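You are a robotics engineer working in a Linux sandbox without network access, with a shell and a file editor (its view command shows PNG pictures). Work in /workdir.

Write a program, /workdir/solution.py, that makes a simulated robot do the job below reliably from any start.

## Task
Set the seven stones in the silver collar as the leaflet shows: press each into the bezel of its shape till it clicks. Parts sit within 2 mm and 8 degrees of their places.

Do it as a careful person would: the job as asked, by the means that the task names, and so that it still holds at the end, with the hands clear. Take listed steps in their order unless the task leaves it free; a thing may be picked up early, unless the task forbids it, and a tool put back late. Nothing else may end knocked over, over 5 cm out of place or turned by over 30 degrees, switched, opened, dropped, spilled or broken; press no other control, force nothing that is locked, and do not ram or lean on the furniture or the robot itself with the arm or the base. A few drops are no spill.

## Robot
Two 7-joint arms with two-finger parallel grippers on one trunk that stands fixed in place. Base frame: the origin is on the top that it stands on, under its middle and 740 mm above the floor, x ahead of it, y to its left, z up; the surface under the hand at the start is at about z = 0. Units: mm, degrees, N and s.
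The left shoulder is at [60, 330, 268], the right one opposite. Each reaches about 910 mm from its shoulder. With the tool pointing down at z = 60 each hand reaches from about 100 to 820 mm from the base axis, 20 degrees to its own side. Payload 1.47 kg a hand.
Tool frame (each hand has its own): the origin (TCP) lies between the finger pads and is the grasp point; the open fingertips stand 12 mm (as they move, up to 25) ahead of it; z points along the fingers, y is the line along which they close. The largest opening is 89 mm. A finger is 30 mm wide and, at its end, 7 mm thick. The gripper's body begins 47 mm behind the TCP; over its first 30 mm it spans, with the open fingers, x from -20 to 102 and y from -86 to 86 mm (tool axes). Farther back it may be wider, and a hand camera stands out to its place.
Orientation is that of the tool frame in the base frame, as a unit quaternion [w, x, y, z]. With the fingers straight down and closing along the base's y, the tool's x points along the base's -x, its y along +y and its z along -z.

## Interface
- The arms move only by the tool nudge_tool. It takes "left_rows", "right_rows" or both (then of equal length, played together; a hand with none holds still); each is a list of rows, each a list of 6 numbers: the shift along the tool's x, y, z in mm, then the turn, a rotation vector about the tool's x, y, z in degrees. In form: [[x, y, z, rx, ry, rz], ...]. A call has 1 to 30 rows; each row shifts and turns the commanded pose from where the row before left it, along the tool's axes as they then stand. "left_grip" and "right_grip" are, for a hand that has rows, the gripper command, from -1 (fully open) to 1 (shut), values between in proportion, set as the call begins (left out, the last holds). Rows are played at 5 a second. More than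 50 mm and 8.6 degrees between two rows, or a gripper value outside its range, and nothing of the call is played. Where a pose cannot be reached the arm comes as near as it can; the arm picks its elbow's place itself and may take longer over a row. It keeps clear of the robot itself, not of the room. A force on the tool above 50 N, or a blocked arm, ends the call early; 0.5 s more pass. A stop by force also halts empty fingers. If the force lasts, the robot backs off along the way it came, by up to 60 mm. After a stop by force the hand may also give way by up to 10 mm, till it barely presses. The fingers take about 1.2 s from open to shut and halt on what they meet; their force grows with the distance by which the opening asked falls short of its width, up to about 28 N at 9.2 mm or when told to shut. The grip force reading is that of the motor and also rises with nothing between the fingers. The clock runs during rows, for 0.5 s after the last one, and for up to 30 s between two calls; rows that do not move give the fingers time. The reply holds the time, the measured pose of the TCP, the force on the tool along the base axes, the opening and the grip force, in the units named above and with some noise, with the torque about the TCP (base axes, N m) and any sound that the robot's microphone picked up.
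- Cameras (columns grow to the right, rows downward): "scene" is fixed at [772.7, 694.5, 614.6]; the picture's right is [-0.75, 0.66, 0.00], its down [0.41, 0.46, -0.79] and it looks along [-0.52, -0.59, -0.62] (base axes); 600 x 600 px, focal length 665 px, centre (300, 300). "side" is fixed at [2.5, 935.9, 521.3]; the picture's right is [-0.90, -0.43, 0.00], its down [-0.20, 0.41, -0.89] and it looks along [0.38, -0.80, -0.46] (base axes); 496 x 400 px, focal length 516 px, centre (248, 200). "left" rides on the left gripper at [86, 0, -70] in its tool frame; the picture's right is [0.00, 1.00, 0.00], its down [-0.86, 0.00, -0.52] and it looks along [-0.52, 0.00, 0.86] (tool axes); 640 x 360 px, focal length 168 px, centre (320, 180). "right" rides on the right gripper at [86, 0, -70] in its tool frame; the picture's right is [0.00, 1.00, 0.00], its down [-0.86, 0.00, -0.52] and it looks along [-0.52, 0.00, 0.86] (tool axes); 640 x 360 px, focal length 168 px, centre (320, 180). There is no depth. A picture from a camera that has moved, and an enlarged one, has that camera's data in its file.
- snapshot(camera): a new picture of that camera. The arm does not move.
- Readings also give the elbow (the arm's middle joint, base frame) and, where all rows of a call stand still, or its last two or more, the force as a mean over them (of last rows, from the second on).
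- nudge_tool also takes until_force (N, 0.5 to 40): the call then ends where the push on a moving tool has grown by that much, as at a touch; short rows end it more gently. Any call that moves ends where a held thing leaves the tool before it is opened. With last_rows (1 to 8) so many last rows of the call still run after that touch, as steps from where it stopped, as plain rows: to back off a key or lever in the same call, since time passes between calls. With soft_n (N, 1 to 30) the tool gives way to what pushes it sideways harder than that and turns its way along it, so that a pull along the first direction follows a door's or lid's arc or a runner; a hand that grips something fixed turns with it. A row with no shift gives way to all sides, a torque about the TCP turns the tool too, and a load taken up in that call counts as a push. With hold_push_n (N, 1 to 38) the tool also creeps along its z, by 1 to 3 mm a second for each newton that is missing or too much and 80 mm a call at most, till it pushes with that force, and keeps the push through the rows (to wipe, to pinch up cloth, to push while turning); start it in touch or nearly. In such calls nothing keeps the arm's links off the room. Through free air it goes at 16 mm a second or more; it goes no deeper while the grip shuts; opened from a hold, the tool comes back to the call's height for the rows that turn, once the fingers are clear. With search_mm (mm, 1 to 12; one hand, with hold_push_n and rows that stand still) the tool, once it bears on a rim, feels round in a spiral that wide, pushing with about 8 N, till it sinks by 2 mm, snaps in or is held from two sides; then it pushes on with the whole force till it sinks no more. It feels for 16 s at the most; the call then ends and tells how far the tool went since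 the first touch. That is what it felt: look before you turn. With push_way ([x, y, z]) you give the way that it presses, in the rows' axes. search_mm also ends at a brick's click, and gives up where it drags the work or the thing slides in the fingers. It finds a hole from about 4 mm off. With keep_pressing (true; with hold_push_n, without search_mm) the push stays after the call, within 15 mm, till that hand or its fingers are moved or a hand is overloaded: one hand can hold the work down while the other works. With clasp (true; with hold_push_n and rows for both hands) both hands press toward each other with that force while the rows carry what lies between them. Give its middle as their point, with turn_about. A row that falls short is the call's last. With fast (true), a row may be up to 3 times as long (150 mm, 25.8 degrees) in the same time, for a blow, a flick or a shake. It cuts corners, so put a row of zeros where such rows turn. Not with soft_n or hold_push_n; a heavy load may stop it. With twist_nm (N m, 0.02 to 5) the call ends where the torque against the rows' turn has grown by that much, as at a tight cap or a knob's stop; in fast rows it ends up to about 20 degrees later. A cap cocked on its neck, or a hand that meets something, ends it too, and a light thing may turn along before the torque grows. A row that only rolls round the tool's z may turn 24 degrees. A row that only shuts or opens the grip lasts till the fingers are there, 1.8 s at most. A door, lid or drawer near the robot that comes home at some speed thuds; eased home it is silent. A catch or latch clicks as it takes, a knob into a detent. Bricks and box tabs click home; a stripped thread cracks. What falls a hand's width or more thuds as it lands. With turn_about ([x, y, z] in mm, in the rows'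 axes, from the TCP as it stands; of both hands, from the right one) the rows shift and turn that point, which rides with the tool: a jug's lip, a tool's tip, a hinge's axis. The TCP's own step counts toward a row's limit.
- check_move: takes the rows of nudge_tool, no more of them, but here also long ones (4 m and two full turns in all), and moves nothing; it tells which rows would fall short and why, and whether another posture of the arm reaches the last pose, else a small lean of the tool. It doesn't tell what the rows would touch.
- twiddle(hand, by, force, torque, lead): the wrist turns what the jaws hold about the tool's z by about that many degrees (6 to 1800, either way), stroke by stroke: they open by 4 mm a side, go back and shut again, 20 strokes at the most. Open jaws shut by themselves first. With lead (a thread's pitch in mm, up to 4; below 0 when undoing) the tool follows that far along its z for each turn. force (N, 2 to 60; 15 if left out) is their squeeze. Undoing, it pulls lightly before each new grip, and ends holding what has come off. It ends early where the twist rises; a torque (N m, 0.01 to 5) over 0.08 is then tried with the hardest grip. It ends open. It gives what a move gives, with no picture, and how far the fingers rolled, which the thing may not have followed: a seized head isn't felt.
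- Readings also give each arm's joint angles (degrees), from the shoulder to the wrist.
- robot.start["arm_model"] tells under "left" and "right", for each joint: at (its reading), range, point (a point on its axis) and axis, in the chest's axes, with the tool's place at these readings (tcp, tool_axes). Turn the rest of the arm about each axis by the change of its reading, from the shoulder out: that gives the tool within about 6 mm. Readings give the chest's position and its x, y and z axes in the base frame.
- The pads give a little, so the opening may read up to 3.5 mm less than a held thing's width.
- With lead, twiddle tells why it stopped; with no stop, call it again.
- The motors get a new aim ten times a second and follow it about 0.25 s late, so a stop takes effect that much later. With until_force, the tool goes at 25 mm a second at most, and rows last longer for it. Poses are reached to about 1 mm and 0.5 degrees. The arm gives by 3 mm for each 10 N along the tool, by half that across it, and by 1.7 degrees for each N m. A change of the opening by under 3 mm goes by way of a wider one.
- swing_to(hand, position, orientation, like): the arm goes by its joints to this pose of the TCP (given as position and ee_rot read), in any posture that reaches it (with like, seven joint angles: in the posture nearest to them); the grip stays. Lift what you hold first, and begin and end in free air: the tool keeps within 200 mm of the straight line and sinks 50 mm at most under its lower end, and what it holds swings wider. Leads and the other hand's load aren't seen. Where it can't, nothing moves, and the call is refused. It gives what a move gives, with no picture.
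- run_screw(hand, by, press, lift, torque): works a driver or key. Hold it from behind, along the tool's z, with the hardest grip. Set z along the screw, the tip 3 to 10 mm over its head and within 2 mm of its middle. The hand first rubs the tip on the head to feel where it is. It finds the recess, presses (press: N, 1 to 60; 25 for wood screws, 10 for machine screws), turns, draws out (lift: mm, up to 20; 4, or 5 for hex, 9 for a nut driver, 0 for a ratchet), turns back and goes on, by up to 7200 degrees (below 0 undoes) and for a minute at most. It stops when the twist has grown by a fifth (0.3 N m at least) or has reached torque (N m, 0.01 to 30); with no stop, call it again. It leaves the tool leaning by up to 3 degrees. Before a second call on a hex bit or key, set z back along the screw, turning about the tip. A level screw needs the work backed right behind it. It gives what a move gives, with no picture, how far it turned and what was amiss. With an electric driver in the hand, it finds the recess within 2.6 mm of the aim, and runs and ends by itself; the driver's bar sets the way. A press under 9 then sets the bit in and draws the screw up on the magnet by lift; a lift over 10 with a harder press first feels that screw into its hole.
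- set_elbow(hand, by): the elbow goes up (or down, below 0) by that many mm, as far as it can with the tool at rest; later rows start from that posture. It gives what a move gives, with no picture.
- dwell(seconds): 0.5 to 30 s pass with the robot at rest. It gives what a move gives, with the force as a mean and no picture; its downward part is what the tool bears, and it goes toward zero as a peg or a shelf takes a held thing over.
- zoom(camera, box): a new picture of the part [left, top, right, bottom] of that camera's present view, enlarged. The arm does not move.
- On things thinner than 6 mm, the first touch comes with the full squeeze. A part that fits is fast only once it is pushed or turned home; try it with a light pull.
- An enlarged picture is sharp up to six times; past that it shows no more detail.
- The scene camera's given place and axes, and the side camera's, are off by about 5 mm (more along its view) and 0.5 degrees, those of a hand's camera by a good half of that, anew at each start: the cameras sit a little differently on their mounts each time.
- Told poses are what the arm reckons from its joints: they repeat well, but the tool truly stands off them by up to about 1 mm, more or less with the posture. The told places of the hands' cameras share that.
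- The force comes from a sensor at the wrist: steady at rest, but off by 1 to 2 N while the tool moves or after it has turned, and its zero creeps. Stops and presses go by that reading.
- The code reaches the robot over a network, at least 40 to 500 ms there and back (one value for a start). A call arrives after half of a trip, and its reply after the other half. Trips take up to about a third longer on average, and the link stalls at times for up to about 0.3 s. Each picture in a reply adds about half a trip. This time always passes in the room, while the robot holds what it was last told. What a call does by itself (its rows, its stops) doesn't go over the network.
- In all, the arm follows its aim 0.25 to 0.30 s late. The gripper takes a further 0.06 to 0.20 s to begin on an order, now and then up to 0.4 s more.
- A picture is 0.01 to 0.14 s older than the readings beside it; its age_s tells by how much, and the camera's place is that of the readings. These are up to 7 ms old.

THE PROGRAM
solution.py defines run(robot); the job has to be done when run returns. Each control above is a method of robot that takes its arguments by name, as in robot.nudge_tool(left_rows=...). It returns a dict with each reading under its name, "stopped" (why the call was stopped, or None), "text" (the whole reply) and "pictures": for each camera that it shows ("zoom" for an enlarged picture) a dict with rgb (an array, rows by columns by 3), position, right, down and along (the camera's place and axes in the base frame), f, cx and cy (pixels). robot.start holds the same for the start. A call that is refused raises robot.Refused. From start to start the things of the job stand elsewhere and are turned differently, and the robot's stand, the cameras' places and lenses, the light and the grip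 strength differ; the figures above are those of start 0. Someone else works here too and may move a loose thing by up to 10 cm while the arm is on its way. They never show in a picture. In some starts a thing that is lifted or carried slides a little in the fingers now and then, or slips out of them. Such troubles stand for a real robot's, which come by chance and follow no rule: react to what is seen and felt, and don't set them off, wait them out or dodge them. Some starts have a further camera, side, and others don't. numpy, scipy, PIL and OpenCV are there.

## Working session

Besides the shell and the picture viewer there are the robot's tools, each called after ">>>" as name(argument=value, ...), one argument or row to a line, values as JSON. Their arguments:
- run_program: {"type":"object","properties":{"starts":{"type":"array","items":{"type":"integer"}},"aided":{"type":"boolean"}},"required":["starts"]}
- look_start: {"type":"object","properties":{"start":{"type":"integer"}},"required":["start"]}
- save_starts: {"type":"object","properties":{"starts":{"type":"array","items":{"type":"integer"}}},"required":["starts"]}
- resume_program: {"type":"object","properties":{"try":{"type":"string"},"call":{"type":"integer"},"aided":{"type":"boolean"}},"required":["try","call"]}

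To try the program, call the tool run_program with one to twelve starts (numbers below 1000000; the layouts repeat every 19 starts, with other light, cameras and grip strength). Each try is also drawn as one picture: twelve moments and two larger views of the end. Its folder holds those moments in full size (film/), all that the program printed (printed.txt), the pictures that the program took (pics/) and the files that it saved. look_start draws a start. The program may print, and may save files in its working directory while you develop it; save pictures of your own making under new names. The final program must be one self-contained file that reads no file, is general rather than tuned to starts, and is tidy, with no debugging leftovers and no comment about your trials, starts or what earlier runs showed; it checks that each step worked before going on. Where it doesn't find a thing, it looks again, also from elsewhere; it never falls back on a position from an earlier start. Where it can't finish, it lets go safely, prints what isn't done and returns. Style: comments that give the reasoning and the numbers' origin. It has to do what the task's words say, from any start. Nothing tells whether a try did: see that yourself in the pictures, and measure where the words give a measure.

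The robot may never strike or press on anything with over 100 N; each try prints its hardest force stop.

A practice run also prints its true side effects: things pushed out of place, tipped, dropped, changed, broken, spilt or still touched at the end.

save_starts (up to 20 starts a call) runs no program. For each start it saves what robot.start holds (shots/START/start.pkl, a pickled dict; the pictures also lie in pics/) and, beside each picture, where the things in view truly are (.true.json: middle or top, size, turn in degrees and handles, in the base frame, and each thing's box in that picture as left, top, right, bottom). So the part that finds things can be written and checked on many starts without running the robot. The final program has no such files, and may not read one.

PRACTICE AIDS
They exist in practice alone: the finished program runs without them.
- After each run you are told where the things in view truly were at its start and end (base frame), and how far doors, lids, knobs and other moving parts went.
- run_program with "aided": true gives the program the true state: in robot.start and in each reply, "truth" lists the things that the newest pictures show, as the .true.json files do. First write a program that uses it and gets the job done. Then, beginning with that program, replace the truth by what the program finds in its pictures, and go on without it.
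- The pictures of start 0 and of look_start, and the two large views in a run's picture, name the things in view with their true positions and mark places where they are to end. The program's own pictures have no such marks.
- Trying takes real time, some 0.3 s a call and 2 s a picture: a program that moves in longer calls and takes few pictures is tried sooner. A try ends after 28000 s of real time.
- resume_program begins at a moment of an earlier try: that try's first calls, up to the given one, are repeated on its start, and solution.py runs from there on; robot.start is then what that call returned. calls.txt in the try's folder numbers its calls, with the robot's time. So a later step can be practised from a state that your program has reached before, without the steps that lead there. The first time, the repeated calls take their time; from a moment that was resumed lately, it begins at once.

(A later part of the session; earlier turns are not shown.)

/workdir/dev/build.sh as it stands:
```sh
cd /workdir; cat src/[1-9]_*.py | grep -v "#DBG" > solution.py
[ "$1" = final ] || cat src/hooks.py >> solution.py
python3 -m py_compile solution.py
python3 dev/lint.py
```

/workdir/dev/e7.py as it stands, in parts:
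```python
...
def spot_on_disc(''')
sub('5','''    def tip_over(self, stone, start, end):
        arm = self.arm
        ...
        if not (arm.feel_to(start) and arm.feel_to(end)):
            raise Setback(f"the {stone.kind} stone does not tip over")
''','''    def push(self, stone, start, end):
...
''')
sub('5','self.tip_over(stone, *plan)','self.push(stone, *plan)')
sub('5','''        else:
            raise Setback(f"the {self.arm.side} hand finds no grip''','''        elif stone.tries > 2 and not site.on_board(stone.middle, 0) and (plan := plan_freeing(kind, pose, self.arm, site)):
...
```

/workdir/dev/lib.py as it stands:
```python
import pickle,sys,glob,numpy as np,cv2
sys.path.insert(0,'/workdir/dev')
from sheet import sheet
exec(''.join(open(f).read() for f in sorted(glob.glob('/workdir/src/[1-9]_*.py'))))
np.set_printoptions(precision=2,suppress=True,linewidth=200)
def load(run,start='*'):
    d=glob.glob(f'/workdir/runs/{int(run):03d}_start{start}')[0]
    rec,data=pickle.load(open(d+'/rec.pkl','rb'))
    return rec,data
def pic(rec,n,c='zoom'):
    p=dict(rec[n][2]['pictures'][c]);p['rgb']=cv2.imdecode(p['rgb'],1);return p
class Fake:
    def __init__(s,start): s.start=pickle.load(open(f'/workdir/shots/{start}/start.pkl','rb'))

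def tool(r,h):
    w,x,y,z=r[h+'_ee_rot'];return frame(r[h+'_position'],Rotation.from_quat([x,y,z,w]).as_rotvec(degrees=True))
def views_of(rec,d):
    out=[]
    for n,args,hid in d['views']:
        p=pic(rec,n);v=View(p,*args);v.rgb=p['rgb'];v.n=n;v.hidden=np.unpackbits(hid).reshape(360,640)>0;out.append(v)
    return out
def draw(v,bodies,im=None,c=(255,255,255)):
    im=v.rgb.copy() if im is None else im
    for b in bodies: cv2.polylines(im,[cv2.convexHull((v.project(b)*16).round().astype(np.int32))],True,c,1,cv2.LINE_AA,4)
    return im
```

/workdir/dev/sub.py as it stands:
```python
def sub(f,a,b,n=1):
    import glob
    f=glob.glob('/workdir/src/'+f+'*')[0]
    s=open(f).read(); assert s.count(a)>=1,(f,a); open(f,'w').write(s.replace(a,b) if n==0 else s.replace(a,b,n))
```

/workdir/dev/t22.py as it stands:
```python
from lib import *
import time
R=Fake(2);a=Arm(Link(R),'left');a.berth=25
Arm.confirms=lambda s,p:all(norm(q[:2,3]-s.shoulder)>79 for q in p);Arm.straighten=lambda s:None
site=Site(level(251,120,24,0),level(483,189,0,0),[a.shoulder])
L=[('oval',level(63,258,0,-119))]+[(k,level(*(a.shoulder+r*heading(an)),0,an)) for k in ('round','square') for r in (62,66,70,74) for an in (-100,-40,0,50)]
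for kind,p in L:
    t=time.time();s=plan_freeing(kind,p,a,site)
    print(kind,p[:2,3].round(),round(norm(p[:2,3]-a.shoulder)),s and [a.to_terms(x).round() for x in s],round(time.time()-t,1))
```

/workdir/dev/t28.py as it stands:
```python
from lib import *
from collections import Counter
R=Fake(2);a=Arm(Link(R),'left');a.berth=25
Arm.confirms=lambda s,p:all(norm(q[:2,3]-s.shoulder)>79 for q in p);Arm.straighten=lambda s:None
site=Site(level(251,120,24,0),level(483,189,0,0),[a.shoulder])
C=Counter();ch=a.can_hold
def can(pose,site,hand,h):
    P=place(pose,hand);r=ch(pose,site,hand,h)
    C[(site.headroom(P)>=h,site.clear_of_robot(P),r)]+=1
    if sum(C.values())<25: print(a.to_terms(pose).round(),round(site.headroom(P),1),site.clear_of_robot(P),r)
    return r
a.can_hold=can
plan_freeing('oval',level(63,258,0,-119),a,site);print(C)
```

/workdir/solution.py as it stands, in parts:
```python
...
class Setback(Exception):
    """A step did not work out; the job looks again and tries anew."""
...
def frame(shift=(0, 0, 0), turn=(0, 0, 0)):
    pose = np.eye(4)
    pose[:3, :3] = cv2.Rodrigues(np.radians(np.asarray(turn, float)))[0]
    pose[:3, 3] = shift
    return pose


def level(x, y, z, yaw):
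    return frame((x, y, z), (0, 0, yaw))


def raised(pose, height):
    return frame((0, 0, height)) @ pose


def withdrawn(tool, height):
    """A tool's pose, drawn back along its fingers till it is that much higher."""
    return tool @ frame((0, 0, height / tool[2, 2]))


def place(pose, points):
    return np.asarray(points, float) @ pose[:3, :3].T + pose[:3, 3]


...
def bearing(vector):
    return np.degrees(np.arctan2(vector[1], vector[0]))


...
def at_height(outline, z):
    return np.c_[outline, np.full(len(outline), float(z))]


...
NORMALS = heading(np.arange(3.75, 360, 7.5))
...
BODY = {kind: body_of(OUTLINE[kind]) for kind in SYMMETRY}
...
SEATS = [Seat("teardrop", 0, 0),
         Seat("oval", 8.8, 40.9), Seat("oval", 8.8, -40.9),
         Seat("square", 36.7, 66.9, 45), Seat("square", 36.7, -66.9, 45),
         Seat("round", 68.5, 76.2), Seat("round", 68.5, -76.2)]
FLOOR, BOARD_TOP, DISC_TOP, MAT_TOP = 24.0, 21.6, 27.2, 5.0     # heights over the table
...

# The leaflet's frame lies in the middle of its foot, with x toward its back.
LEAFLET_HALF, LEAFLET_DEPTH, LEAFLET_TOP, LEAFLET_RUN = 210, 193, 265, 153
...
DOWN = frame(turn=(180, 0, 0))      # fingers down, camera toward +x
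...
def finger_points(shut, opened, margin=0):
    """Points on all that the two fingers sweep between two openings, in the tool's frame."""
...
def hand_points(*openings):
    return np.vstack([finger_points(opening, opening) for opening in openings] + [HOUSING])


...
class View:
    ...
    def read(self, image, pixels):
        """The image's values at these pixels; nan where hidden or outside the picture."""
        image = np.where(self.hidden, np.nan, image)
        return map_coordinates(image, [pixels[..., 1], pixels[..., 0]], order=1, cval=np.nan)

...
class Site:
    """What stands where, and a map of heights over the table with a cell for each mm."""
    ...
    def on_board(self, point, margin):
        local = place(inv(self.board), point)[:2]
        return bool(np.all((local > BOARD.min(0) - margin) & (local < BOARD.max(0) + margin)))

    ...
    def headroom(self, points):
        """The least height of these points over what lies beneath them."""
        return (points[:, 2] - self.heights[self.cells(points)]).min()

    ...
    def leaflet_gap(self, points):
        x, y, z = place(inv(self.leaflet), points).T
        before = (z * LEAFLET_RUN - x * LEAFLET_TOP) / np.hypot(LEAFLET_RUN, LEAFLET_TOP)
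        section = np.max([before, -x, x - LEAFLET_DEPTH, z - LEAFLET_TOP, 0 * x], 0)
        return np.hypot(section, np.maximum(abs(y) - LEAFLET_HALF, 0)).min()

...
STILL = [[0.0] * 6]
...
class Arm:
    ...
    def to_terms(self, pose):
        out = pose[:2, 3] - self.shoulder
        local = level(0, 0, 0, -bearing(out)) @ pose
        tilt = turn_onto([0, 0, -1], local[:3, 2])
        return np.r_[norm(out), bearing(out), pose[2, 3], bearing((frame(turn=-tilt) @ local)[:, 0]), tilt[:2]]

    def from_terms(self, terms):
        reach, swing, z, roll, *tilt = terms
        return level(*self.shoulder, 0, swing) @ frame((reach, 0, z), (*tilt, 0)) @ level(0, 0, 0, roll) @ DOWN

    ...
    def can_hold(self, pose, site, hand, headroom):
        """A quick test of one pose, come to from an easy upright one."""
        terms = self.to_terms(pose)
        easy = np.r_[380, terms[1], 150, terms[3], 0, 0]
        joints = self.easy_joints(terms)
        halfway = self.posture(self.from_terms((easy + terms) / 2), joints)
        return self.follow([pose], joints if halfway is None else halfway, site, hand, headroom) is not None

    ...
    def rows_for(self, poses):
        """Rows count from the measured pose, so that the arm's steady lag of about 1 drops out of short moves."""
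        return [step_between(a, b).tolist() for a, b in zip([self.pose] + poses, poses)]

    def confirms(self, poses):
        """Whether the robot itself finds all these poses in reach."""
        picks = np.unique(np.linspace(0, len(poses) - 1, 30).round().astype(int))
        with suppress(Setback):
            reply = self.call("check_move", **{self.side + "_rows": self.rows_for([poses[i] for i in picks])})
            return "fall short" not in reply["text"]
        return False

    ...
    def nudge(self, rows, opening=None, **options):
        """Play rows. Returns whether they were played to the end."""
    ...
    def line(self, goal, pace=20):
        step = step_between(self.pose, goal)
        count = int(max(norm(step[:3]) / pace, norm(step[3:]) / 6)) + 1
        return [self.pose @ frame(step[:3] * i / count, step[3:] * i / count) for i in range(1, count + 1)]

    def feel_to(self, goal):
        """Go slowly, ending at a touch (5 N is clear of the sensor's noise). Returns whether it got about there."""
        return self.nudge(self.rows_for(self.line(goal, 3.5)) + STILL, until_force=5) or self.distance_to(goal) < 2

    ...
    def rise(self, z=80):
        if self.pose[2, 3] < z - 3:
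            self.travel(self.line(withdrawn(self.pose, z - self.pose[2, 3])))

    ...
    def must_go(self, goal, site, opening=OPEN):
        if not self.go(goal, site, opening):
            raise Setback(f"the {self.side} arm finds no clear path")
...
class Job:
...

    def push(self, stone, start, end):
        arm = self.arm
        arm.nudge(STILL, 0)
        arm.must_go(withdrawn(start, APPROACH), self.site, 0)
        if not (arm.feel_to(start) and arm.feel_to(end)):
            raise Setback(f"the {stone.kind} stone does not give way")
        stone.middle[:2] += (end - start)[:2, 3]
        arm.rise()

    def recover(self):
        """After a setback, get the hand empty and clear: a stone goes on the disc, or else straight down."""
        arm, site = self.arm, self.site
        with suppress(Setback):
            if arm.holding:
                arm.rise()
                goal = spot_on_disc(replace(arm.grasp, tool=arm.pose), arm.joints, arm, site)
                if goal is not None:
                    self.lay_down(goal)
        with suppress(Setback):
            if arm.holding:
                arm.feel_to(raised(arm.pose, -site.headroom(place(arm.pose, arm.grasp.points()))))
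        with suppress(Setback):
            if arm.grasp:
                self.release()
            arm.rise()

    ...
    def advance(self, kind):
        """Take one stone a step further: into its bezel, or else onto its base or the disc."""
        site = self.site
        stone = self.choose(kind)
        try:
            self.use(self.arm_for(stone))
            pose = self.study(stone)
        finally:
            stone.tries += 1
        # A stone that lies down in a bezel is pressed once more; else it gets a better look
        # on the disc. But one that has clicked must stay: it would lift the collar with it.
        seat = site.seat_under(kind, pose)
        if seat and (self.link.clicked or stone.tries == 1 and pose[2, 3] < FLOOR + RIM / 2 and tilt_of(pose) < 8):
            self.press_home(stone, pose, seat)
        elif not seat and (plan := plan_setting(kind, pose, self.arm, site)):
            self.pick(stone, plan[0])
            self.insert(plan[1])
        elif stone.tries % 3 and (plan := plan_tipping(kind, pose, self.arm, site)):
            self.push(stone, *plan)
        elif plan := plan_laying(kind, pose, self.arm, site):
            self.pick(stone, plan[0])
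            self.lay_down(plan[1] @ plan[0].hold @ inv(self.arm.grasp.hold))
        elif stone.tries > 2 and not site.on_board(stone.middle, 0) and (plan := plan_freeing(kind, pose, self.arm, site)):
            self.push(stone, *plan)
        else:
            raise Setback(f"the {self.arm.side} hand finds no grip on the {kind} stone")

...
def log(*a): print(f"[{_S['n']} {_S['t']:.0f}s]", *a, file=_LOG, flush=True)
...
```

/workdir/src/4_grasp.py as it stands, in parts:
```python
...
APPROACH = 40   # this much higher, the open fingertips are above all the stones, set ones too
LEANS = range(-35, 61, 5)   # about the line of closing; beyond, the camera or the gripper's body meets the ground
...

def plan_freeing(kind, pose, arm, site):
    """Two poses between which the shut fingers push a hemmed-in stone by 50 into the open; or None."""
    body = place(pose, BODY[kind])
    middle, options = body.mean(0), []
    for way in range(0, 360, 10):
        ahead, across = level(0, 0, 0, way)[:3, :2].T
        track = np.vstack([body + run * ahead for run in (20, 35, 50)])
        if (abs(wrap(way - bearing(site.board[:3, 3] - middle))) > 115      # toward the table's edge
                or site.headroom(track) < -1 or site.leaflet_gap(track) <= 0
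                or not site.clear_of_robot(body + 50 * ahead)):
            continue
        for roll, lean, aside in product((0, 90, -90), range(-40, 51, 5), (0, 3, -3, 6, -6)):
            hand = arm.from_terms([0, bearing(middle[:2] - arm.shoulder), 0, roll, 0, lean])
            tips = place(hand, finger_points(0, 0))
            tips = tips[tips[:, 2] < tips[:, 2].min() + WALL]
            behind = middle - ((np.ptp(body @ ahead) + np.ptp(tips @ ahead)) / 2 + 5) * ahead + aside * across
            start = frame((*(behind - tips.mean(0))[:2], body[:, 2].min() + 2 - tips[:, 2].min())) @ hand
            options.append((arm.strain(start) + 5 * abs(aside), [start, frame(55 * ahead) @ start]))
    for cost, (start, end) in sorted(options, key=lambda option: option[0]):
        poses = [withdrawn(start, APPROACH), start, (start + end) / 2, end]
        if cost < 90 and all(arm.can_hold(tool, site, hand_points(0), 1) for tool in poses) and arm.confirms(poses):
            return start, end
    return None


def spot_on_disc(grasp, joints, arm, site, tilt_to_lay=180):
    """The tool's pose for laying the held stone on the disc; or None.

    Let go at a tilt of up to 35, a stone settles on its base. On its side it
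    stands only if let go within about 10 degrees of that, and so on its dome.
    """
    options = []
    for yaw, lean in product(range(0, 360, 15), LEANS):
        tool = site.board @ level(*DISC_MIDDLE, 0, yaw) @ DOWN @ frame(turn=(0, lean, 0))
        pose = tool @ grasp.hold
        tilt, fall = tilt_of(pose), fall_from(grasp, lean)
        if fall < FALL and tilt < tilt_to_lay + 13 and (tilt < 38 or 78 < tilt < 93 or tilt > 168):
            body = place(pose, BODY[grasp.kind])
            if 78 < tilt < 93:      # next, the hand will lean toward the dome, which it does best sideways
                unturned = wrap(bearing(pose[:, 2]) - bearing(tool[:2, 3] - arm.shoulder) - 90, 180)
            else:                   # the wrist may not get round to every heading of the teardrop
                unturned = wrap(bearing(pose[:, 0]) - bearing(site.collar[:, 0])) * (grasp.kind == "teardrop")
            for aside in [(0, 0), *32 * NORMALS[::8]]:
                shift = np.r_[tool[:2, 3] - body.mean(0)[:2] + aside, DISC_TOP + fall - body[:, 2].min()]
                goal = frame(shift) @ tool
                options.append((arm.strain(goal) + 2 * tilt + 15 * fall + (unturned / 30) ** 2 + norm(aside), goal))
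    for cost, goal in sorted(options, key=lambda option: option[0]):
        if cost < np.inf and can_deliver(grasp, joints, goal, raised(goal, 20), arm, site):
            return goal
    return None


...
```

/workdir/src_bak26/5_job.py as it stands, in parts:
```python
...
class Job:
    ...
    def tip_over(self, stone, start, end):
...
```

View /workdir/dev/o.png

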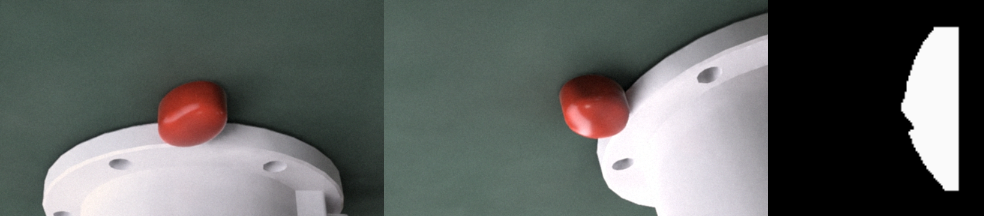

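```bash
cd /workdir/dev; cat > e8.py <<'E'
from sub import sub
s=open('/workdir/src/4_grasp.py').read()
i=s.index('def plan_freeing');j=s.index('def spot_on_disc')
s=s[:i]+'''def plan_dragging(kind, pose, arm, site):
    """Two poses between which a fingertip on a hemmed-in stone draws it by 50 into the open; or None."""
    body = place(pose, BODY[kind])
    top = np.r_[body.mean(0)[:2], body[:, 2].max()]

    def room(shift):    # all else being equal, toward the board is away from the table's edges
        gap = min(site.leaflet_gap(body + shift), norm((top + shift)[:2] - arm.shoulder) - FLANGE, 100)
        return gap - .05 * norm(top + shift - site.board[:3, 3])

    shifts = [shift for shift in at_height(50 * NORMALS, 0) if site.headroom(body + shift) > -1]
    if not shifts:
        return None
    starts = []
    for roll, lean in product((0, 90, -90), range(-40, 51, 5)):
        hand = arm.from_terms([0, bearing(top[:2] - arm.shoulder), 0, roll, 0, lean])
        tips = place(hand, finger_points(0, 0))
        starts.append(frame(top - tips[tips[:, 2] < tips[:, 2].min() + .5].mean(0)) @ hand)
    for start in sorted(starts, key=arm.strain):
        poses = [withdrawn(start, APPROACH), start, frame(max(shifts, key=room)) @ start]
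        if all(arm.can_hold(tool, site, hand_points(0), 1) for tool in poses) and arm.confirms(poses):
            return poses[1:]
    return None


'''+s[j:]
open('/workdir/src/4_grasp.py','w').write(s)
sub('5','def push(self','def tip_over(self')
sub('5','does not give way','does not tip over')
sub('5','''            self.push(stone, *plan)
        elif plan''','''            self.tip_over(stone, *plan)
        elif plan''')
sub('5','''elif stone.tries > 2 and not site.on_board(stone.middle, 0) and (plan := plan_freeing(kind, pose, self.arm, site)):
            self.push(stone, *plan)''','''elif stone.tries > 2 and stone.middle[2] < BOARD_TOP and (plan := plan_dragging(kind, pose, self.arm, site)):
            self.drag(stone, *plan)''')
sub('5','''    def recover(self):''','''    def drag(self, stone, start, end):
        arm = self.arm
        arm.nudge(STILL, 0)
        arm.must_go(withdrawn(start, APPROACH), self.site, 0)
        if not arm.feel_to(raised(start, 1)):
            raise Setback(f"the fingers met something over the {stone.kind} stone")
        arm.nudge(STILL * 3 + arm.rows_for(arm.line(raised(end, 1), 3)), hold_push_n=4, push_way=(-start[2, :3]).tolist())
        stone.middle[:2] += (end - start)[:2, 3]
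        arm.rise()

    def recover(self):''')
sub('1','''# The leaflet's frame''','''FLANGE = 63     # the radius of the foot of an arm's column

# The leaflet's frame''')
E
python3 e8.py; sed -i 's/plan_freeing/plan_dragging/' t22.py; python3 t22.py | head -18; cd ..; bash dev/build.sh; cat > dev/fill.txt <<'E'
_si=Site.__init__
def _si2(s,*a):
    _si(s,*a); s.filled=SEATS[:2]
Site.__init__=_si2
_ad=Job.advance
def _ad2(s,kind):
    if kind!='oval' or _S['n']>220: raise KeyError
    _ad(s,kind)
Job.advance=_ad2
E
cat dev/fill.txt >> solution.py
```

```text
oval [ 63. 258.] 72 None 0.2
round [ 49. 269.] 62 None 0.1
round [108. 290.] 62 None 0.1
round [122. 330.] 62 None 0.1
round [100. 377.] 62 None 0.1
round [ 49. 265.] 66 None 0.1
round [111. 287.] 66 None 0.1
round [126. 330.] 66 None 0.1
round [103. 380.] 66 None 0.1
round [ 48. 261.] 70 None 0.1
round [114. 285.] 70 None 0.1
round [130. 330.] 70 None 0.1
round [105. 384.] 70 None 0.1
round [ 47. 257.] 74 None 0.1
round [117. 282.] 74 None 0.1
round [134. 330.] 74 None 0.2
round [108. 387.] 74 None 0.1
square [ 49. 269.] 62 None 0.1
LONG 1526         arm.nudge(STILL * 3 + arm.rows_for(arm.line(raised(e
```

```bash
cd /workdir/dev; sed -i 's/plan_freeing/plan_dragging/; s/site.clear_of_robot(P),r)$/site.clear_of_robot(P),r,(lambda g:(g.min().round(),P[g.argmin(),2].round(),hand[g.argmin()].round()))(norm(P[:,:2]-a.shoulder,axis=1)-np.interp(P[:, 2], [9, 11, 25, 60], [65, 54, 54, 88])))/' t28.py; python3 t28.py
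```

```text
[119. -88.  79.   0.  -0.  45.] 43.5 True True (np.float64(4.0), np.float64(72.0), array([-14.,   0.,  23.]))
[ 79. -88.  39.  -0.   0.  45.] 3.5 False False (np.float64(-10.0), np.float64(35.0), array([-15.,   0.,  21.]))
[110. -88.  79.  -0.   0.  40.] 52.5 False False (np.float64(-4.0), np.float64(70.0), array([-14.,   0.,  23.]))
[129. -88.  78.   0.  -0.  50.] 32.4 True True (np.float64(14.0), np.float64(74.0), array([-14.,   0.,  23.]))
[ 81. -88.  38.   0.  -0.  50.] -7.6 False False (np.float64(-9.0), np.float64(36.0), array([-15.,   0.,  21.]))
[102. -88.  80.  -0.   0.  35.] 52.5 False False (np.float64(-11.0), np.float64(68.0), array([-14.,   0.,  23.]))
[116. -88.  76. -90.   0.  40.] 52.5 True True (np.float64(7.0), np.float64(62.0), array([ 0.,  7., 25.]))
[ 82. -88.  36. -90.   0.  40.] 12.5 False False (np.float64(-16.0), np.float64(62.0), array([  0.,  25., -13.]))
[116. -88.  76.  90.   0.  40.] 52.5 True True (np.float64(7.0), np.float64(62.0), array([ 0., -7., 25.]))
[ 82. -88.  36.  90.   0.  40.] 12.5 False False (np.float64(-16.0), np.float64(62.0), array([  0., -25., -13.]))
[124. -88.  75.  90.  -0.  45.] 52.5 True True (np.float64(14.0), np.float64(62.0), array([ 0., -7., 25.]))
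[ 84. -88.  35.  90.  -0.  45.] 12.5 False False (np.float64(-12.0), np.float64(62.0), array([  0., -25., -13.]))
[124. -88.  75. -90.  -0.  45.] 52.5 True True (np.float64(14.0), np.float64(62.0), array([ 0.,  7., 25.]))
[ 84. -88.  35. -90.  -0.  45.] 12.5 False False (np.float64(-12.0), np.float64(62.0), array([  0.,  25., -13.]))
[ 96. -88.  79.   0.  -0.  30.] 52.4 False False (np.float64(-15.0), np.float64(66.0), array([-14.,   0.,  23.]))
[108. -88.  77. -90.   0.  35.] 52.5 True True (np.float64(0.0), np.float64(61.0), array([ 0.,  7., 25.]))
[ 80. -88.  37. -90.   0.  35.] 12.5 False False (np.float64(-22.0), np.float64(116.0), array([-20.,  60., -55.]))
[108. -88.  77.  90.  -0.  35.] 52.5 True True (np.float64(0.0), np.float64(61.0), array([ 0., -7., 25.]))
[ 80. -88.  37.  90.   0.  35.] 12.5 False False (np.float64(-22.0), np.float64(116.0), array([-20., -60., -55.]))
[134. -88.  74.  90.  -0.  50.] 52.5 True True (np.float64(23.0), np.float64(63.0), array([ 0., -7., 25.]))
[ 86. -88.  34.  90.  -0.  50.] 12.5 False False (np.float64(-8.0), np.float64(61.0), array([  0., -25., -13.]))
[134. -88.  74. -90.   0.  50.] 52.5 True True (np.float64(23.0), np.float64(63.0), array([ 0.,  7., 25.]))
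[ 86. -88.  34. -90.   0.  50.] 12.5 False False (np.float64(-8.0), np.float64(61.0), array([  0.,  25., -13.]))
[ 89. -88.  79.   0.  -0.  25.] 52.5 False False (np.float64(-21.0), np.float64(64.0), array([-14.,   0.,  23.]))
Counter({(np.True_, False, False): 56, (np.True_, True, True): 10, (np.False_, False, False): 1})
```

```bash
cd /workdir; cat >> solution.py <<'E'
_pd=plan_dragging
def plan_dragging(kind,pose,arm,site):
    site.clear_of_robot=lambda P:norm(P[:,:2]-arm.shoulder,axis=1).min()>56
    r=_pd(kind,pose,arm,site);del site.clear_of_robot
    log('PLAN drag',r and [arm.to_terms(x) for x in r]);return r
E
```

```text
(no output)
```

>>> resume_program(
  try="023_start1009",
  call=251,
  aided=true,
)

```text
start 1009: the program ran to its end; ended at 596 s after 231 calls; force stops 0; side effects: none; picture: runs/031_start1009/film.png
truly, at the start (base frame, mm): teardrop stone middle [201.0, -63.0, 11.0], turned -12.0 degrees; oval stone middle [104.0, 192.0, 6.0], turned -17.0 degrees; oval stone middle [285.0, -149.0, 10.0], turned 52.0 degrees; square stone middle [153.0, 237.0, 6.0], turned -55.0 degrees; square stone middle [265.0, -96.0, 10.0], turned 33.0 degrees; round stone middle [157.0, 329.0, 6.0], turned 81.0 degrees; round stone middle [189.0, 169.0, 6.0], turned 112.0 degrees; silver collar middle [313.0, 120.0, 25.0], turned -90.0 degrees; leaflet middle [580.0, 189.0, 133.0], turned -90.0 degrees; beige stone mat middle [193.0, -120.0, 3.0], turned -58.0 degrees; beige stone mat middle [290.0, 355.0, 3.0], turned -90.0 degrees
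truly, at the end (base frame, mm): teardrop stone middle [246.0, 121.0, 31.0], turned -88.0 degrees; oval stone middle [63.0, 258.0, 6.0], turned -29.0 degrees; oval stone middle [260.0, 162.0, 31.0], turned -90.0 degrees; square stone middle [153.0, 237.0, 6.0], turned -55.0 degrees; square stone middle [266.0, -94.0, 10.0], turned 24.0 degrees; round stone middle [157.0, 329.0, 6.0], turned 81.0 degrees; round stone middle [189.0, 169.0, 6.0], turned 112.0 degrees; silver collar middle [313.0, 121.0, 25.0], turned -90.0 degrees; beige stone mat middle [290.0, 355.0, 3.0], turned -90.0 degrees; beige stone mat middle [193.0, -120.0, 3.0], turned -58.0 degrees
Trying again: the left hand finds no grip on the oval stone.
Trying again: the left hand finds no grip on the oval stone.
Trying again: the left hand finds no grip on the oval stone.
Trying again: the left hand finds no grip on the oval stone.
Trying again: the left hand finds no grip on the oval stone.
Trying again: the left hand finds no grip on the oval stone.
Trying again: the left hand finds no grip on the oval stone.
Trying again: the left hand finds no grip on the oval stone.
CRASH
```

```bash
cd /workdir; dev/lg 31 1009 | tail -n +22 | grep -v "gold\|PLAN set left None" | head -50;  grep "hold_push_n': 4" -B2 -A1 runs/031*/log.txt | cut -c1-250
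```

```text
[110 470s] PLAN lay left None cpu 2.2
[111 470s] check: left hand would fall short: row 2 (row 2: the arm would meet the robot's body; short by 47.0 mm and 0.0 degrees; another posture of the arm reaches the last pose)
[112 470s] check: left hand would fall short: row 2 (row 2: the arm would meet the robot's body; short by 47.0 mm and 0.0 degrees; another posture of the arm reaches the last pose)
[113 470s] check: left hand would fall short: row 2 (row 2: the arm would meet the robot's body; short by 39.0 mm and 0.0 degrees; another posture of the arm reaches the last pose)
[114 470s] check: left hand would fall short: row 2 (row 2: the arm would meet the robot's body; short by 39.0 mm and 0.0 degrees; another posture of the arm reaches the last pose)
[115 470s] check: left hand would fall short: row 2 (row 2: the arm would meet the robot's body; short by 31.0 mm and 0.0 degrees; another posture of the arm reaches the last pose)
[116 470s] check: left hand would fall short: row 2 (row 2: the arm would meet the robot's body; short by 31.0 mm and 0.0 degrees; another posture of the arm reaches the last pose)
[116 470s] PLAN drag None
[124 480s] STONE oval [ 63.2 258.12 6.3 ] yaw 57.7 tilt 0.0 | err [0.2 0.12 0.3 ] dyaw -3.3 truetilt 0 cpu 0.5
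[124 480s] PLAN lay left None cpu 2.2
[125 480s] check: left hand would fall short: row 2 (row 2: the arm would meet the robot's body; short by 47.0 mm and 0.0 degrees; another posture of the arm reaches the last pose)
[126 480s] check: left hand would fall short: row 2 (row 2: the arm would meet the robot's body; short by 47.0 mm and 0.0 degrees; another posture of the arm reaches the last pose)
[127 480s] check: left hand would fall short: row 2 (row 2: the arm would meet the robot's body; short by 40.0 mm and 0.0 degrees; another posture of the arm reaches the last pose)
[128 480s] check: left hand would fall short: row 2 (row 2: the arm would meet the robot's body; short by 40.0 mm and 0.0 degrees; another posture of the arm reaches the last pose)
[129 480s] check: left hand would fall short: row 2 (row 2: the arm would meet the robot's body; short by 31.0 mm and 0.0 degrees; another posture of the arm reaches the last pose)
[130 480s] check: left hand would fall short: row 2 (row 2: the arm would meet the robot's body; short by 31.0 mm and 0.0 degrees; another posture of the arm reaches the last pose)
[130 480s] PLAN drag None
[137 490s] STONE oval [ 63.37 258.05 6.3 ] yaw 57.5 tilt 0.0 | err [0.37 0.05 0.3 ] dyaw -3.5 truetilt 0 cpu 0.5
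[137 490s] PLAN lay left None cpu 2.3
[138 490s] check: left hand would fall short: row 2 (row 2: the arm would meet the robot's body; short by 47.0 mm and 0.0 degrees; another posture of the arm reaches the last pose)
[139 490s] check: left hand would fall short: row 1, 2 (row 1: the arm would meet the robot's body; short by 34.0 mm and 23.0 degrees; another posture of the arm reaches the last pose)
[140 490s] check: left hand would fall short: row 1, 2, 3 (row 1: the arm would meet the robot's body; short by 37.0 mm and 91.0 degrees; another posture of the arm reaches the last pose)
[141 490s] check: left hand would fall short: row 2 (row 2: the arm would meet the robot's body; short by 40.0 mm and 0.0 degrees; another posture of the arm reaches the last pose)
[142 490s] check: left hand would fall short: row 1, 2, 3 (row 1: the arm would meet the robot's body; short by 45.0 mm and 105.0 degrees; another posture of the arm reaches the last pose)
[143 490s] check: left hand would fall short: row 2 (row 2: the arm would meet the robot's body; short by 31.0 mm and 0.0 degrees; another posture of the arm reaches the last pose)
[143 490s] PLAN drag None
[151 500s] STONE oval [ 63.07 257.3 6.86] yaw -117.3 tilt 2.6 | err [ 0.07 -0.7 0.86] dyaw 1.7 truetilt 0 cpu 0.5
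[151 500s] PLAN lay left None cpu 2.1
[152 500s] check: left hand would fall short: row 2 (row 2: the arm would meet the robot's body; short by 47.0 mm and 0.0 degrees; another posture of the arm reaches the last pose)
[153 500s] check: left hand would fall short: row 2 (row 2: the arm would meet the robot's body; short by 47.0 mm and 0.0 degrees; another posture of the arm reaches the last pose)
[154 500s] check: left hand would fall short: row 2 (row 2: the arm would meet the robot's body; short by 39.0 mm and 0.0 degrees; another posture of the arm reaches the last pose)
[155 500s] check: left hand would fall short: row 2 (row 2: the arm would meet the robot's body; short by 39.0 mm and 0.0 degrees; another posture of the arm reaches the last pose)
[156 500s] check: left hand would fall short: row 2 (row 2: the arm would meet the robot's body; short by 31.0 mm and 0.0 degrees; another posture of the arm reaches the last pose)
[157 500s] check: left hand would fall short: row 2 (row 2: the arm would meet the robot's body; short by 31.0 mm and 0.0 degrees; another posture of the arm reaches the last pose)
[157 500s] PLAN drag None
[190 544s] calib True right [250.99 121.72 24. ] -0.03 [ 0.19 2.75 -3.98 -0.51 -0.07 -0.05]
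[217 581s] calib True left [250.94 120.71 24. ] 0.1 [ 1.07 -3.83 2.88 -0.59 0.1 0.06]
[229 596s] STONE oval [ 63.08 258.41 6.3 ] yaw 59.3 tilt 0.0 | err [0.08 0.41 0.3 ] dyaw -1.7 truetilt 0 cpu 0.5
[229 596s] PLAN lay left None cpu 2.4
[229 596s] CRASH Traceback (most recent call last):
 File "solution.py", line 1714, in run
 try: _run(_Rec(robot))
 ~~~~^^^^^^^^^^^^^
 File "solution.py", line 1614, in run
 job.set_all()
 ~~~~~~~~~~~^^
 File "solution.py", line 1604, in set_all
 self.advance(kind)
 ~~~~~~~~~~~~^^^^^^
 File "solution.py", line 1724, in _ad2
```

```bash
cd /workdir/dev; cat > e8.py <<'E'
from sub import sub
s=open('/workdir/src/4_grasp.py').read()
i=s.index('def plan_dragging');j=s.index('def spot_on_disc')
s=s[:i]+'''def plan_sweeping(middle, arm, site):
    """Poses in which the shut fingers plough a stone away from the arm's own column; or None.

    They go round it toward the front, as near as the robot allows, with their side slanted outward.
    """
    out = middle[:2] - arm.shoulder
    way = -np.copysign(1, out[1])
    hand = level(0, 0, 0, -25 * way) @ DOWN @ frame(turn=(0, LEANS[0], 0))
    height = 2 - place(hand, finger_points(0, 0))[:, 2].min()
    for reach in np.arange(80, min(norm(out), 85) + 25, 2):
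        stroke = [level(*arm.shoulder, 0, bearing(out) + way * turn) @ frame((reach, 0, height)) @ hand
                  for turn in range(-20, 41, 12)]
        poses = [withdrawn(stroke[0], APPROACH), *stroke]
        if all(arm.can_hold(tool, site, hand_points(0), 1) for tool in poses) and arm.confirms(poses):
            return stroke
    return None


'''+s[j:]
open('/workdir/src/4_grasp.py','w').write(s)
s=open('/workdir/src/5_job.py').read()
i=s.index('    def tip_over');j=s.index('    def recover')
s=s[:i]+'''    def push(self, stone, stroke):
        arm = self.arm
        arm.nudge(STILL, 0)
        arm.must_go(withdrawn(stroke[0], APPROACH), self.site, 0)
        if not all(arm.feel_to(pose) for pose in stroke):
            raise Setback(f"the {stone.kind} stone does not give way")
        stone.middle[:2] += (stroke[-1] - stroke[0])[:2, 3]
        arm.rise()

'''+s[j:]
s=s.replace('self.tip_over(stone, *plan)','self.push(stone, plan)').replace('self.drag(stone, *plan)','self.push(stone, plan)')
s=s.replace('stone.tries > 2 and stone.middle[2] < BOARD_TOP and (plan := plan_dragging(kind, pose, self.arm, site))','norm(stone.middle[:2] - self.arm.shoulder) < 90 and (plan := plan_sweeping(stone.middle, self.arm, site))')
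open('/workdir/src/5_job.py','w').write(s)
sub('4','min(norm(out), 85) + 25','norm(out) + 25')
sub('1','''FLANGE = 63     # the radius of the foot of an arm's column

''','')
E
python3 e8.py; sed -i 's/plan_dragging(kind,p,/plan_sweeping(p[:3,3],/; s/for x in s\]/for x in s[:1]]/' t22.py; python3 t22.py | head -12; cd ..; bash dev/build.sh; cat dev/fill.txt >> solution.py
```

```text
oval [ 63. 258.] 72 [array([  96., -108.,   29.,  -25.,   15.,   32.])] 0.0
round [ 49. 269.] 62 None 0.0
round [108. 290.] 62 None 0.0
round [122. 330.] 62 None 0.0
round [100. 377.] 62 None 0.0
round [ 49. 265.] 66 None 0.0
round [111. 287.] 66 None 0.0
round [126. 330.] 66 None 0.0
round [103. 380.] 66 None 0.0
round [ 48. 261.] 70 None 0.0
round [114. 285.] 70 None 0.0
round [130. 330.] 70 None 0.0
```

>>> resume_program(
  try="023_start1009",
  call=251,
  aided=true,
)

```text
start 1009: the program ran to its end; ended at 615 s after 228 calls; force stops 0; side effects: none; picture: runs/032_start1009/film.png
truly, at the start (base frame, mm): teardrop stone middle [201.0, -63.0, 11.0], turned -12.0 degrees; oval stone middle [104.0, 192.0, 6.0], turned -17.0 degrees; oval stone middle [285.0, -149.0, 10.0], turned 52.0 degrees; square stone middle [153.0, 237.0, 6.0], turned -55.0 degrees; square stone middle [265.0, -96.0, 10.0], turned 33.0 degrees; round stone middle [157.0, 329.0, 6.0], turned 81.0 degrees; round stone middle [189.0, 169.0, 6.0], turned 112.0 degrees; silver collar middle [313.0, 120.0, 25.0], turned -90.0 degrees; leaflet middle [580.0, 189.0, 133.0], turned -90.0 degrees; beige stone mat middle [193.0, -120.0, 3.0], turned -58.0 degrees; beige stone mat middle [290.0, 355.0, 3.0], turned -90.0 degrees
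truly, at the end (base frame, mm): teardrop stone middle [246.0, 121.0, 31.0], turned -88.0 degrees; oval stone middle [63.0, 258.0, 6.0], turned -29.0 degrees; oval stone middle [260.0, 162.0, 31.0], turned -90.0 degrees; square stone middle [153.0, 237.0, 6.0], turned -55.0 degrees; square stone middle [266.0, -94.0, 10.0], turned 24.0 degrees; round stone middle [157.0, 329.0, 6.0], turned 81.0 degrees; round stone middle [189.0, 169.0, 6.0], turned 112.0 degrees; silver collar middle [313.0, 121.0, 25.0], turned -90.0 degrees; beige stone mat middle [290.0, 355.0, 3.0], turned -90.0 degrees; beige stone mat middle [193.0, -120.0, 3.0], turned -58.0 degrees
Trying again: the left hand finds no grip on the oval stone.
Trying again: the left hand finds no grip on the oval stone.
Trying again: the left hand finds no grip on the oval stone.
Trying again: the left hand finds no grip on the oval stone.
Trying again: the left hand finds no grip on the oval stone.
Trying again: the left hand finds no grip on the oval stone.
Trying again: the left hand finds no grip on the oval stone.
Trying again: the left hand finds no grip on the oval stone.
Trying again: the left hand finds no grip on the oval stone.
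Trying again: the left hand finds no grip on the oval stone.
CRASH
```

```bash
cd /workdir; dev/sp 32 1009 | head -20;  grep "until_force" runs/032*/log.txt | cut -c1-200 | head -14
```

```text
[80] oval [ 62 257 6] yaw -117 tilt 2 | dyaw 1 T 0 
[80] PLAN lay left None 
[81] !! left hand finds no grip on the oval stone
[89] oval [ 63 257 6] yaw 62 tilt 2 | dyaw 1 T 0 
[89] PLAN lay left None 
[90] !! left hand finds no grip on the oval stone
[97] oval [ 62 257 6] yaw 63 tilt 3 | dyaw 2 T 0 
[98] PLAN lay left None 
[99] !! left hand finds no grip on the oval stone
[107] oval [ 62 257 6] yaw -117 tilt 2 | dyaw 1 T 0 
[107] PLAN lay left None 
[108] !! left hand finds no grip on the oval stone
[116] oval [ 63 257 6] yaw 62 tilt 2 | dyaw 1 T 0 
[116] PLAN lay left None 
[117] !! left hand finds no grip on the oval stone
[124] oval [ 63 257 6] yaw -120 tilt 2 | dyaw -1 T 0 
[124] PLAN lay left None 
[125] !! left hand finds no grip on the oval stone
[133] oval [ 63 257 6] yaw -117 tilt 2 | dyaw 1 T 0 
[133] PLAN lay left None 
```

```bash
cd /workdir; cp src_bak26/4_grasp.py src_bak26/5_job.py src_bak26/1_model.py src/; diff -r src src_bak26 | grep -c '^[<>]'; bash dev/build.sh final; cat dev/lint.py; sed -n '/def best_twist/,/def follow/p; /def take_posture/,/def must_go/p' solution.py; grep -n "DBG\|hook\|truth\|open(" solution.py; wc solution.py
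```

```text
87
import ast,builtins,re,glob
src=''.join(open(f).read() for f in sorted(glob.glob('/workdir/src/[1-9]_*.py')))
import dis,types
g={};exec(src,g)
def walk(c):
    for i in dis.get_instructions(c):
        if i.opname=='LOAD_GLOBAL' and i.argval not in g and not hasattr(builtins,i.argval): print('UNDEFINED',i.argval,c.co_name)
    for k in c.co_consts:
        if isinstance(k,types.CodeType): walk(k)
walk(compile(src,'s','exec'))
t=ast.parse(src)
defs={n.name for n in ast.walk(t) if isinstance(n,(ast.FunctionDef,ast.ClassDef))}|{n.attr for n in ast.walk(t) if isinstance(n,ast.Attribute) and isinstance(n.ctx,ast.Store)}|{n.target.id for n in ast.walk(t) if isinstance(n,ast.AnnAssign)}|{'CORNER','CELLS'}
for n in ast.walk(t):
    if isinstance(n,ast.Attribute):
        o=n.value;o=o.id if isinstance(o,ast.Name) else o.attr if isinstance(o,ast.Attribute) else ''
        if o in('self','arm','site','job','grasp','view','stone','seat') and n.attr not in defs: print('ATTR?',o,n.attr,n.lineno)
for d in sorted(defs|set(g)):
    if not d.startswith('__') and d!='run' and len(re.findall(r'\b'+d+r'\b',src))<2: print('UNUSED',d)
for i,l in enumerate(src.split('\n')):
    if len(l)>120: print('LONG',i+1,l[:60])
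    def best_twist(self, joints):
        """With no twist of the upper arm the elbow is on top; where there may be a wall, it is tipped
        inward. That takes opposite twists for an upper arm that leans back and one that leans ahead."""
        return 0 if self.berth else np.interp(joints[1], [-10, 60], [25, -10])

    def posture(self, pose, joints):
        """The angles near these that give the pose, tending to the best twist; None if near a stop."""
        for _ in range(12):
            points, axes, tool = self.links(joints)
            turn = cv2.Rodrigues(pose[:3, :3] @ tool[:3, :3].T)[0].ravel()
            miss = np.r_[(pose[:3, 3] - tool[:3, 3]) / 200, turn]     # 200 mm weigh as one radian
            if norm(miss) < .005:
                break
            slope = np.vstack([np.cross(axes, tool[:3, 3] - points).T / 200, axes.T])
            back = slope.T @ inv(slope @ slope.T + 1e-3 * np.eye(6))
            relax = .1 * np.radians(self.best_twist(joints) - joints) * [0, 0, 1, 0, 0, 0, 0]
            change = back @ miss + relax - back @ slope @ relax
            joints = joints + np.degrees(change) * min(1, .4 / abs(change).max())
        else:
            return None
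        return joints if np.all((joints > self.limits[:, 0] + 6) & (joints < self.limits[:, 1] - 6)) else None

    def spine(self, joints):
        """Points along the forearm and the wrist. The elbow's housing stands out 55 along its axis."""
        points, axes, tool = self.links(joints)
        forearm = [np.linspace(points[3] + out * axes[3], points[4], 10) for out in (-55, 55)]
        return np.vstack([*forearm, np.linspace(place(tool, [0, 0, -247]), points[6], 3)])

    def follow(self, poses, joints, site, hand, headroom):
    def take_posture(self, joints):
        with suppress(Setback):
            self.reply = self.call("swing_to", hand=self.side, position=self.reply[self.side + "_position"],
                                   orientation=self.reply[self.side + "_ee_rot"], like=joints.tolist())

    def straighten(self):
        """As the hand rolls, the upper arm twists and the elbow sags aside. Mend that, in
        steps of 15 degrees: the joints go straight there, so the hand sways, by up to 3."""
        for _ in range(5):
            joints = self.joints
            change = np.clip(self.best_twist(joints) - joints[2], -15, 15)
            for _ in range(6):
                joints = self.posture(self.pose, np.r_[joints[:2], self.joints[2] + change, joints[3:]])
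                if joints is None:
                    return
            gain = norm(self.spine(joints) - self.spine(self.joints), axis=1).max()
            if abs(change) < 6 or gain < (20 if self.berth else 8):     # a posture is met to about 3 degrees
                return
            self.take_posture(joints)

    def untwist(self):
        """Take the easy posture again; only for a hand that is aloft."""
        self.take_posture(self.easy_joints(self.to_terms(self.pose)))

    def cruise(self, poses, opening):
        """Travel in stages, shorter ones where there may be a wall, and straighten the elbow after each."""
        for part in np.array_split(poses, len(poses) // (10 if self.berth else 5) + 1):
            self.travel(list(part), opening)
            self.straighten()

    def soar(self, goal):
        """Go to a pose aloft while the room is still unknown: elbow up, then straight up."""
        self.straighten()
        start = self.to_terms(self.pose)
        start[3] = self.roll_sign * self.joints[6] + wrap(start[3] - self.roll_sign * self.joints[6])
        above = np.r_[start[:2], max(start[2], 360), start[3:]]
        self.cruise(self.stretch([start, above, self.to_terms(goal)]), OPEN)

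    def go(self, goal, site, opening=OPEN):
        """Go there by a clear path. Returns False, with the hand unmoved, if there is none."""
        self.straighten()
        hand = self.grasp.points() if self.grasp else hand_points(opening)
        found = self.route(self.pose, goal, self.joints, site, hand)
        if found is None or not self.confirms(found[0]):
            return False
        self.cruise(found[0], None if self.grasp else opening)
        return True

    def must_go(self, goal, site, opening=OPEN):
 1583  9910 78766 solution.py
```

```bash
cd /workdir; wc -l solution.py; grep -n "truth\|DBG\|open(" solution.py | head; ls
```

```text
1583 solution.py
__pycache__
dev
pics
runs
shots
solution.py
src
src_bak26
start0
```

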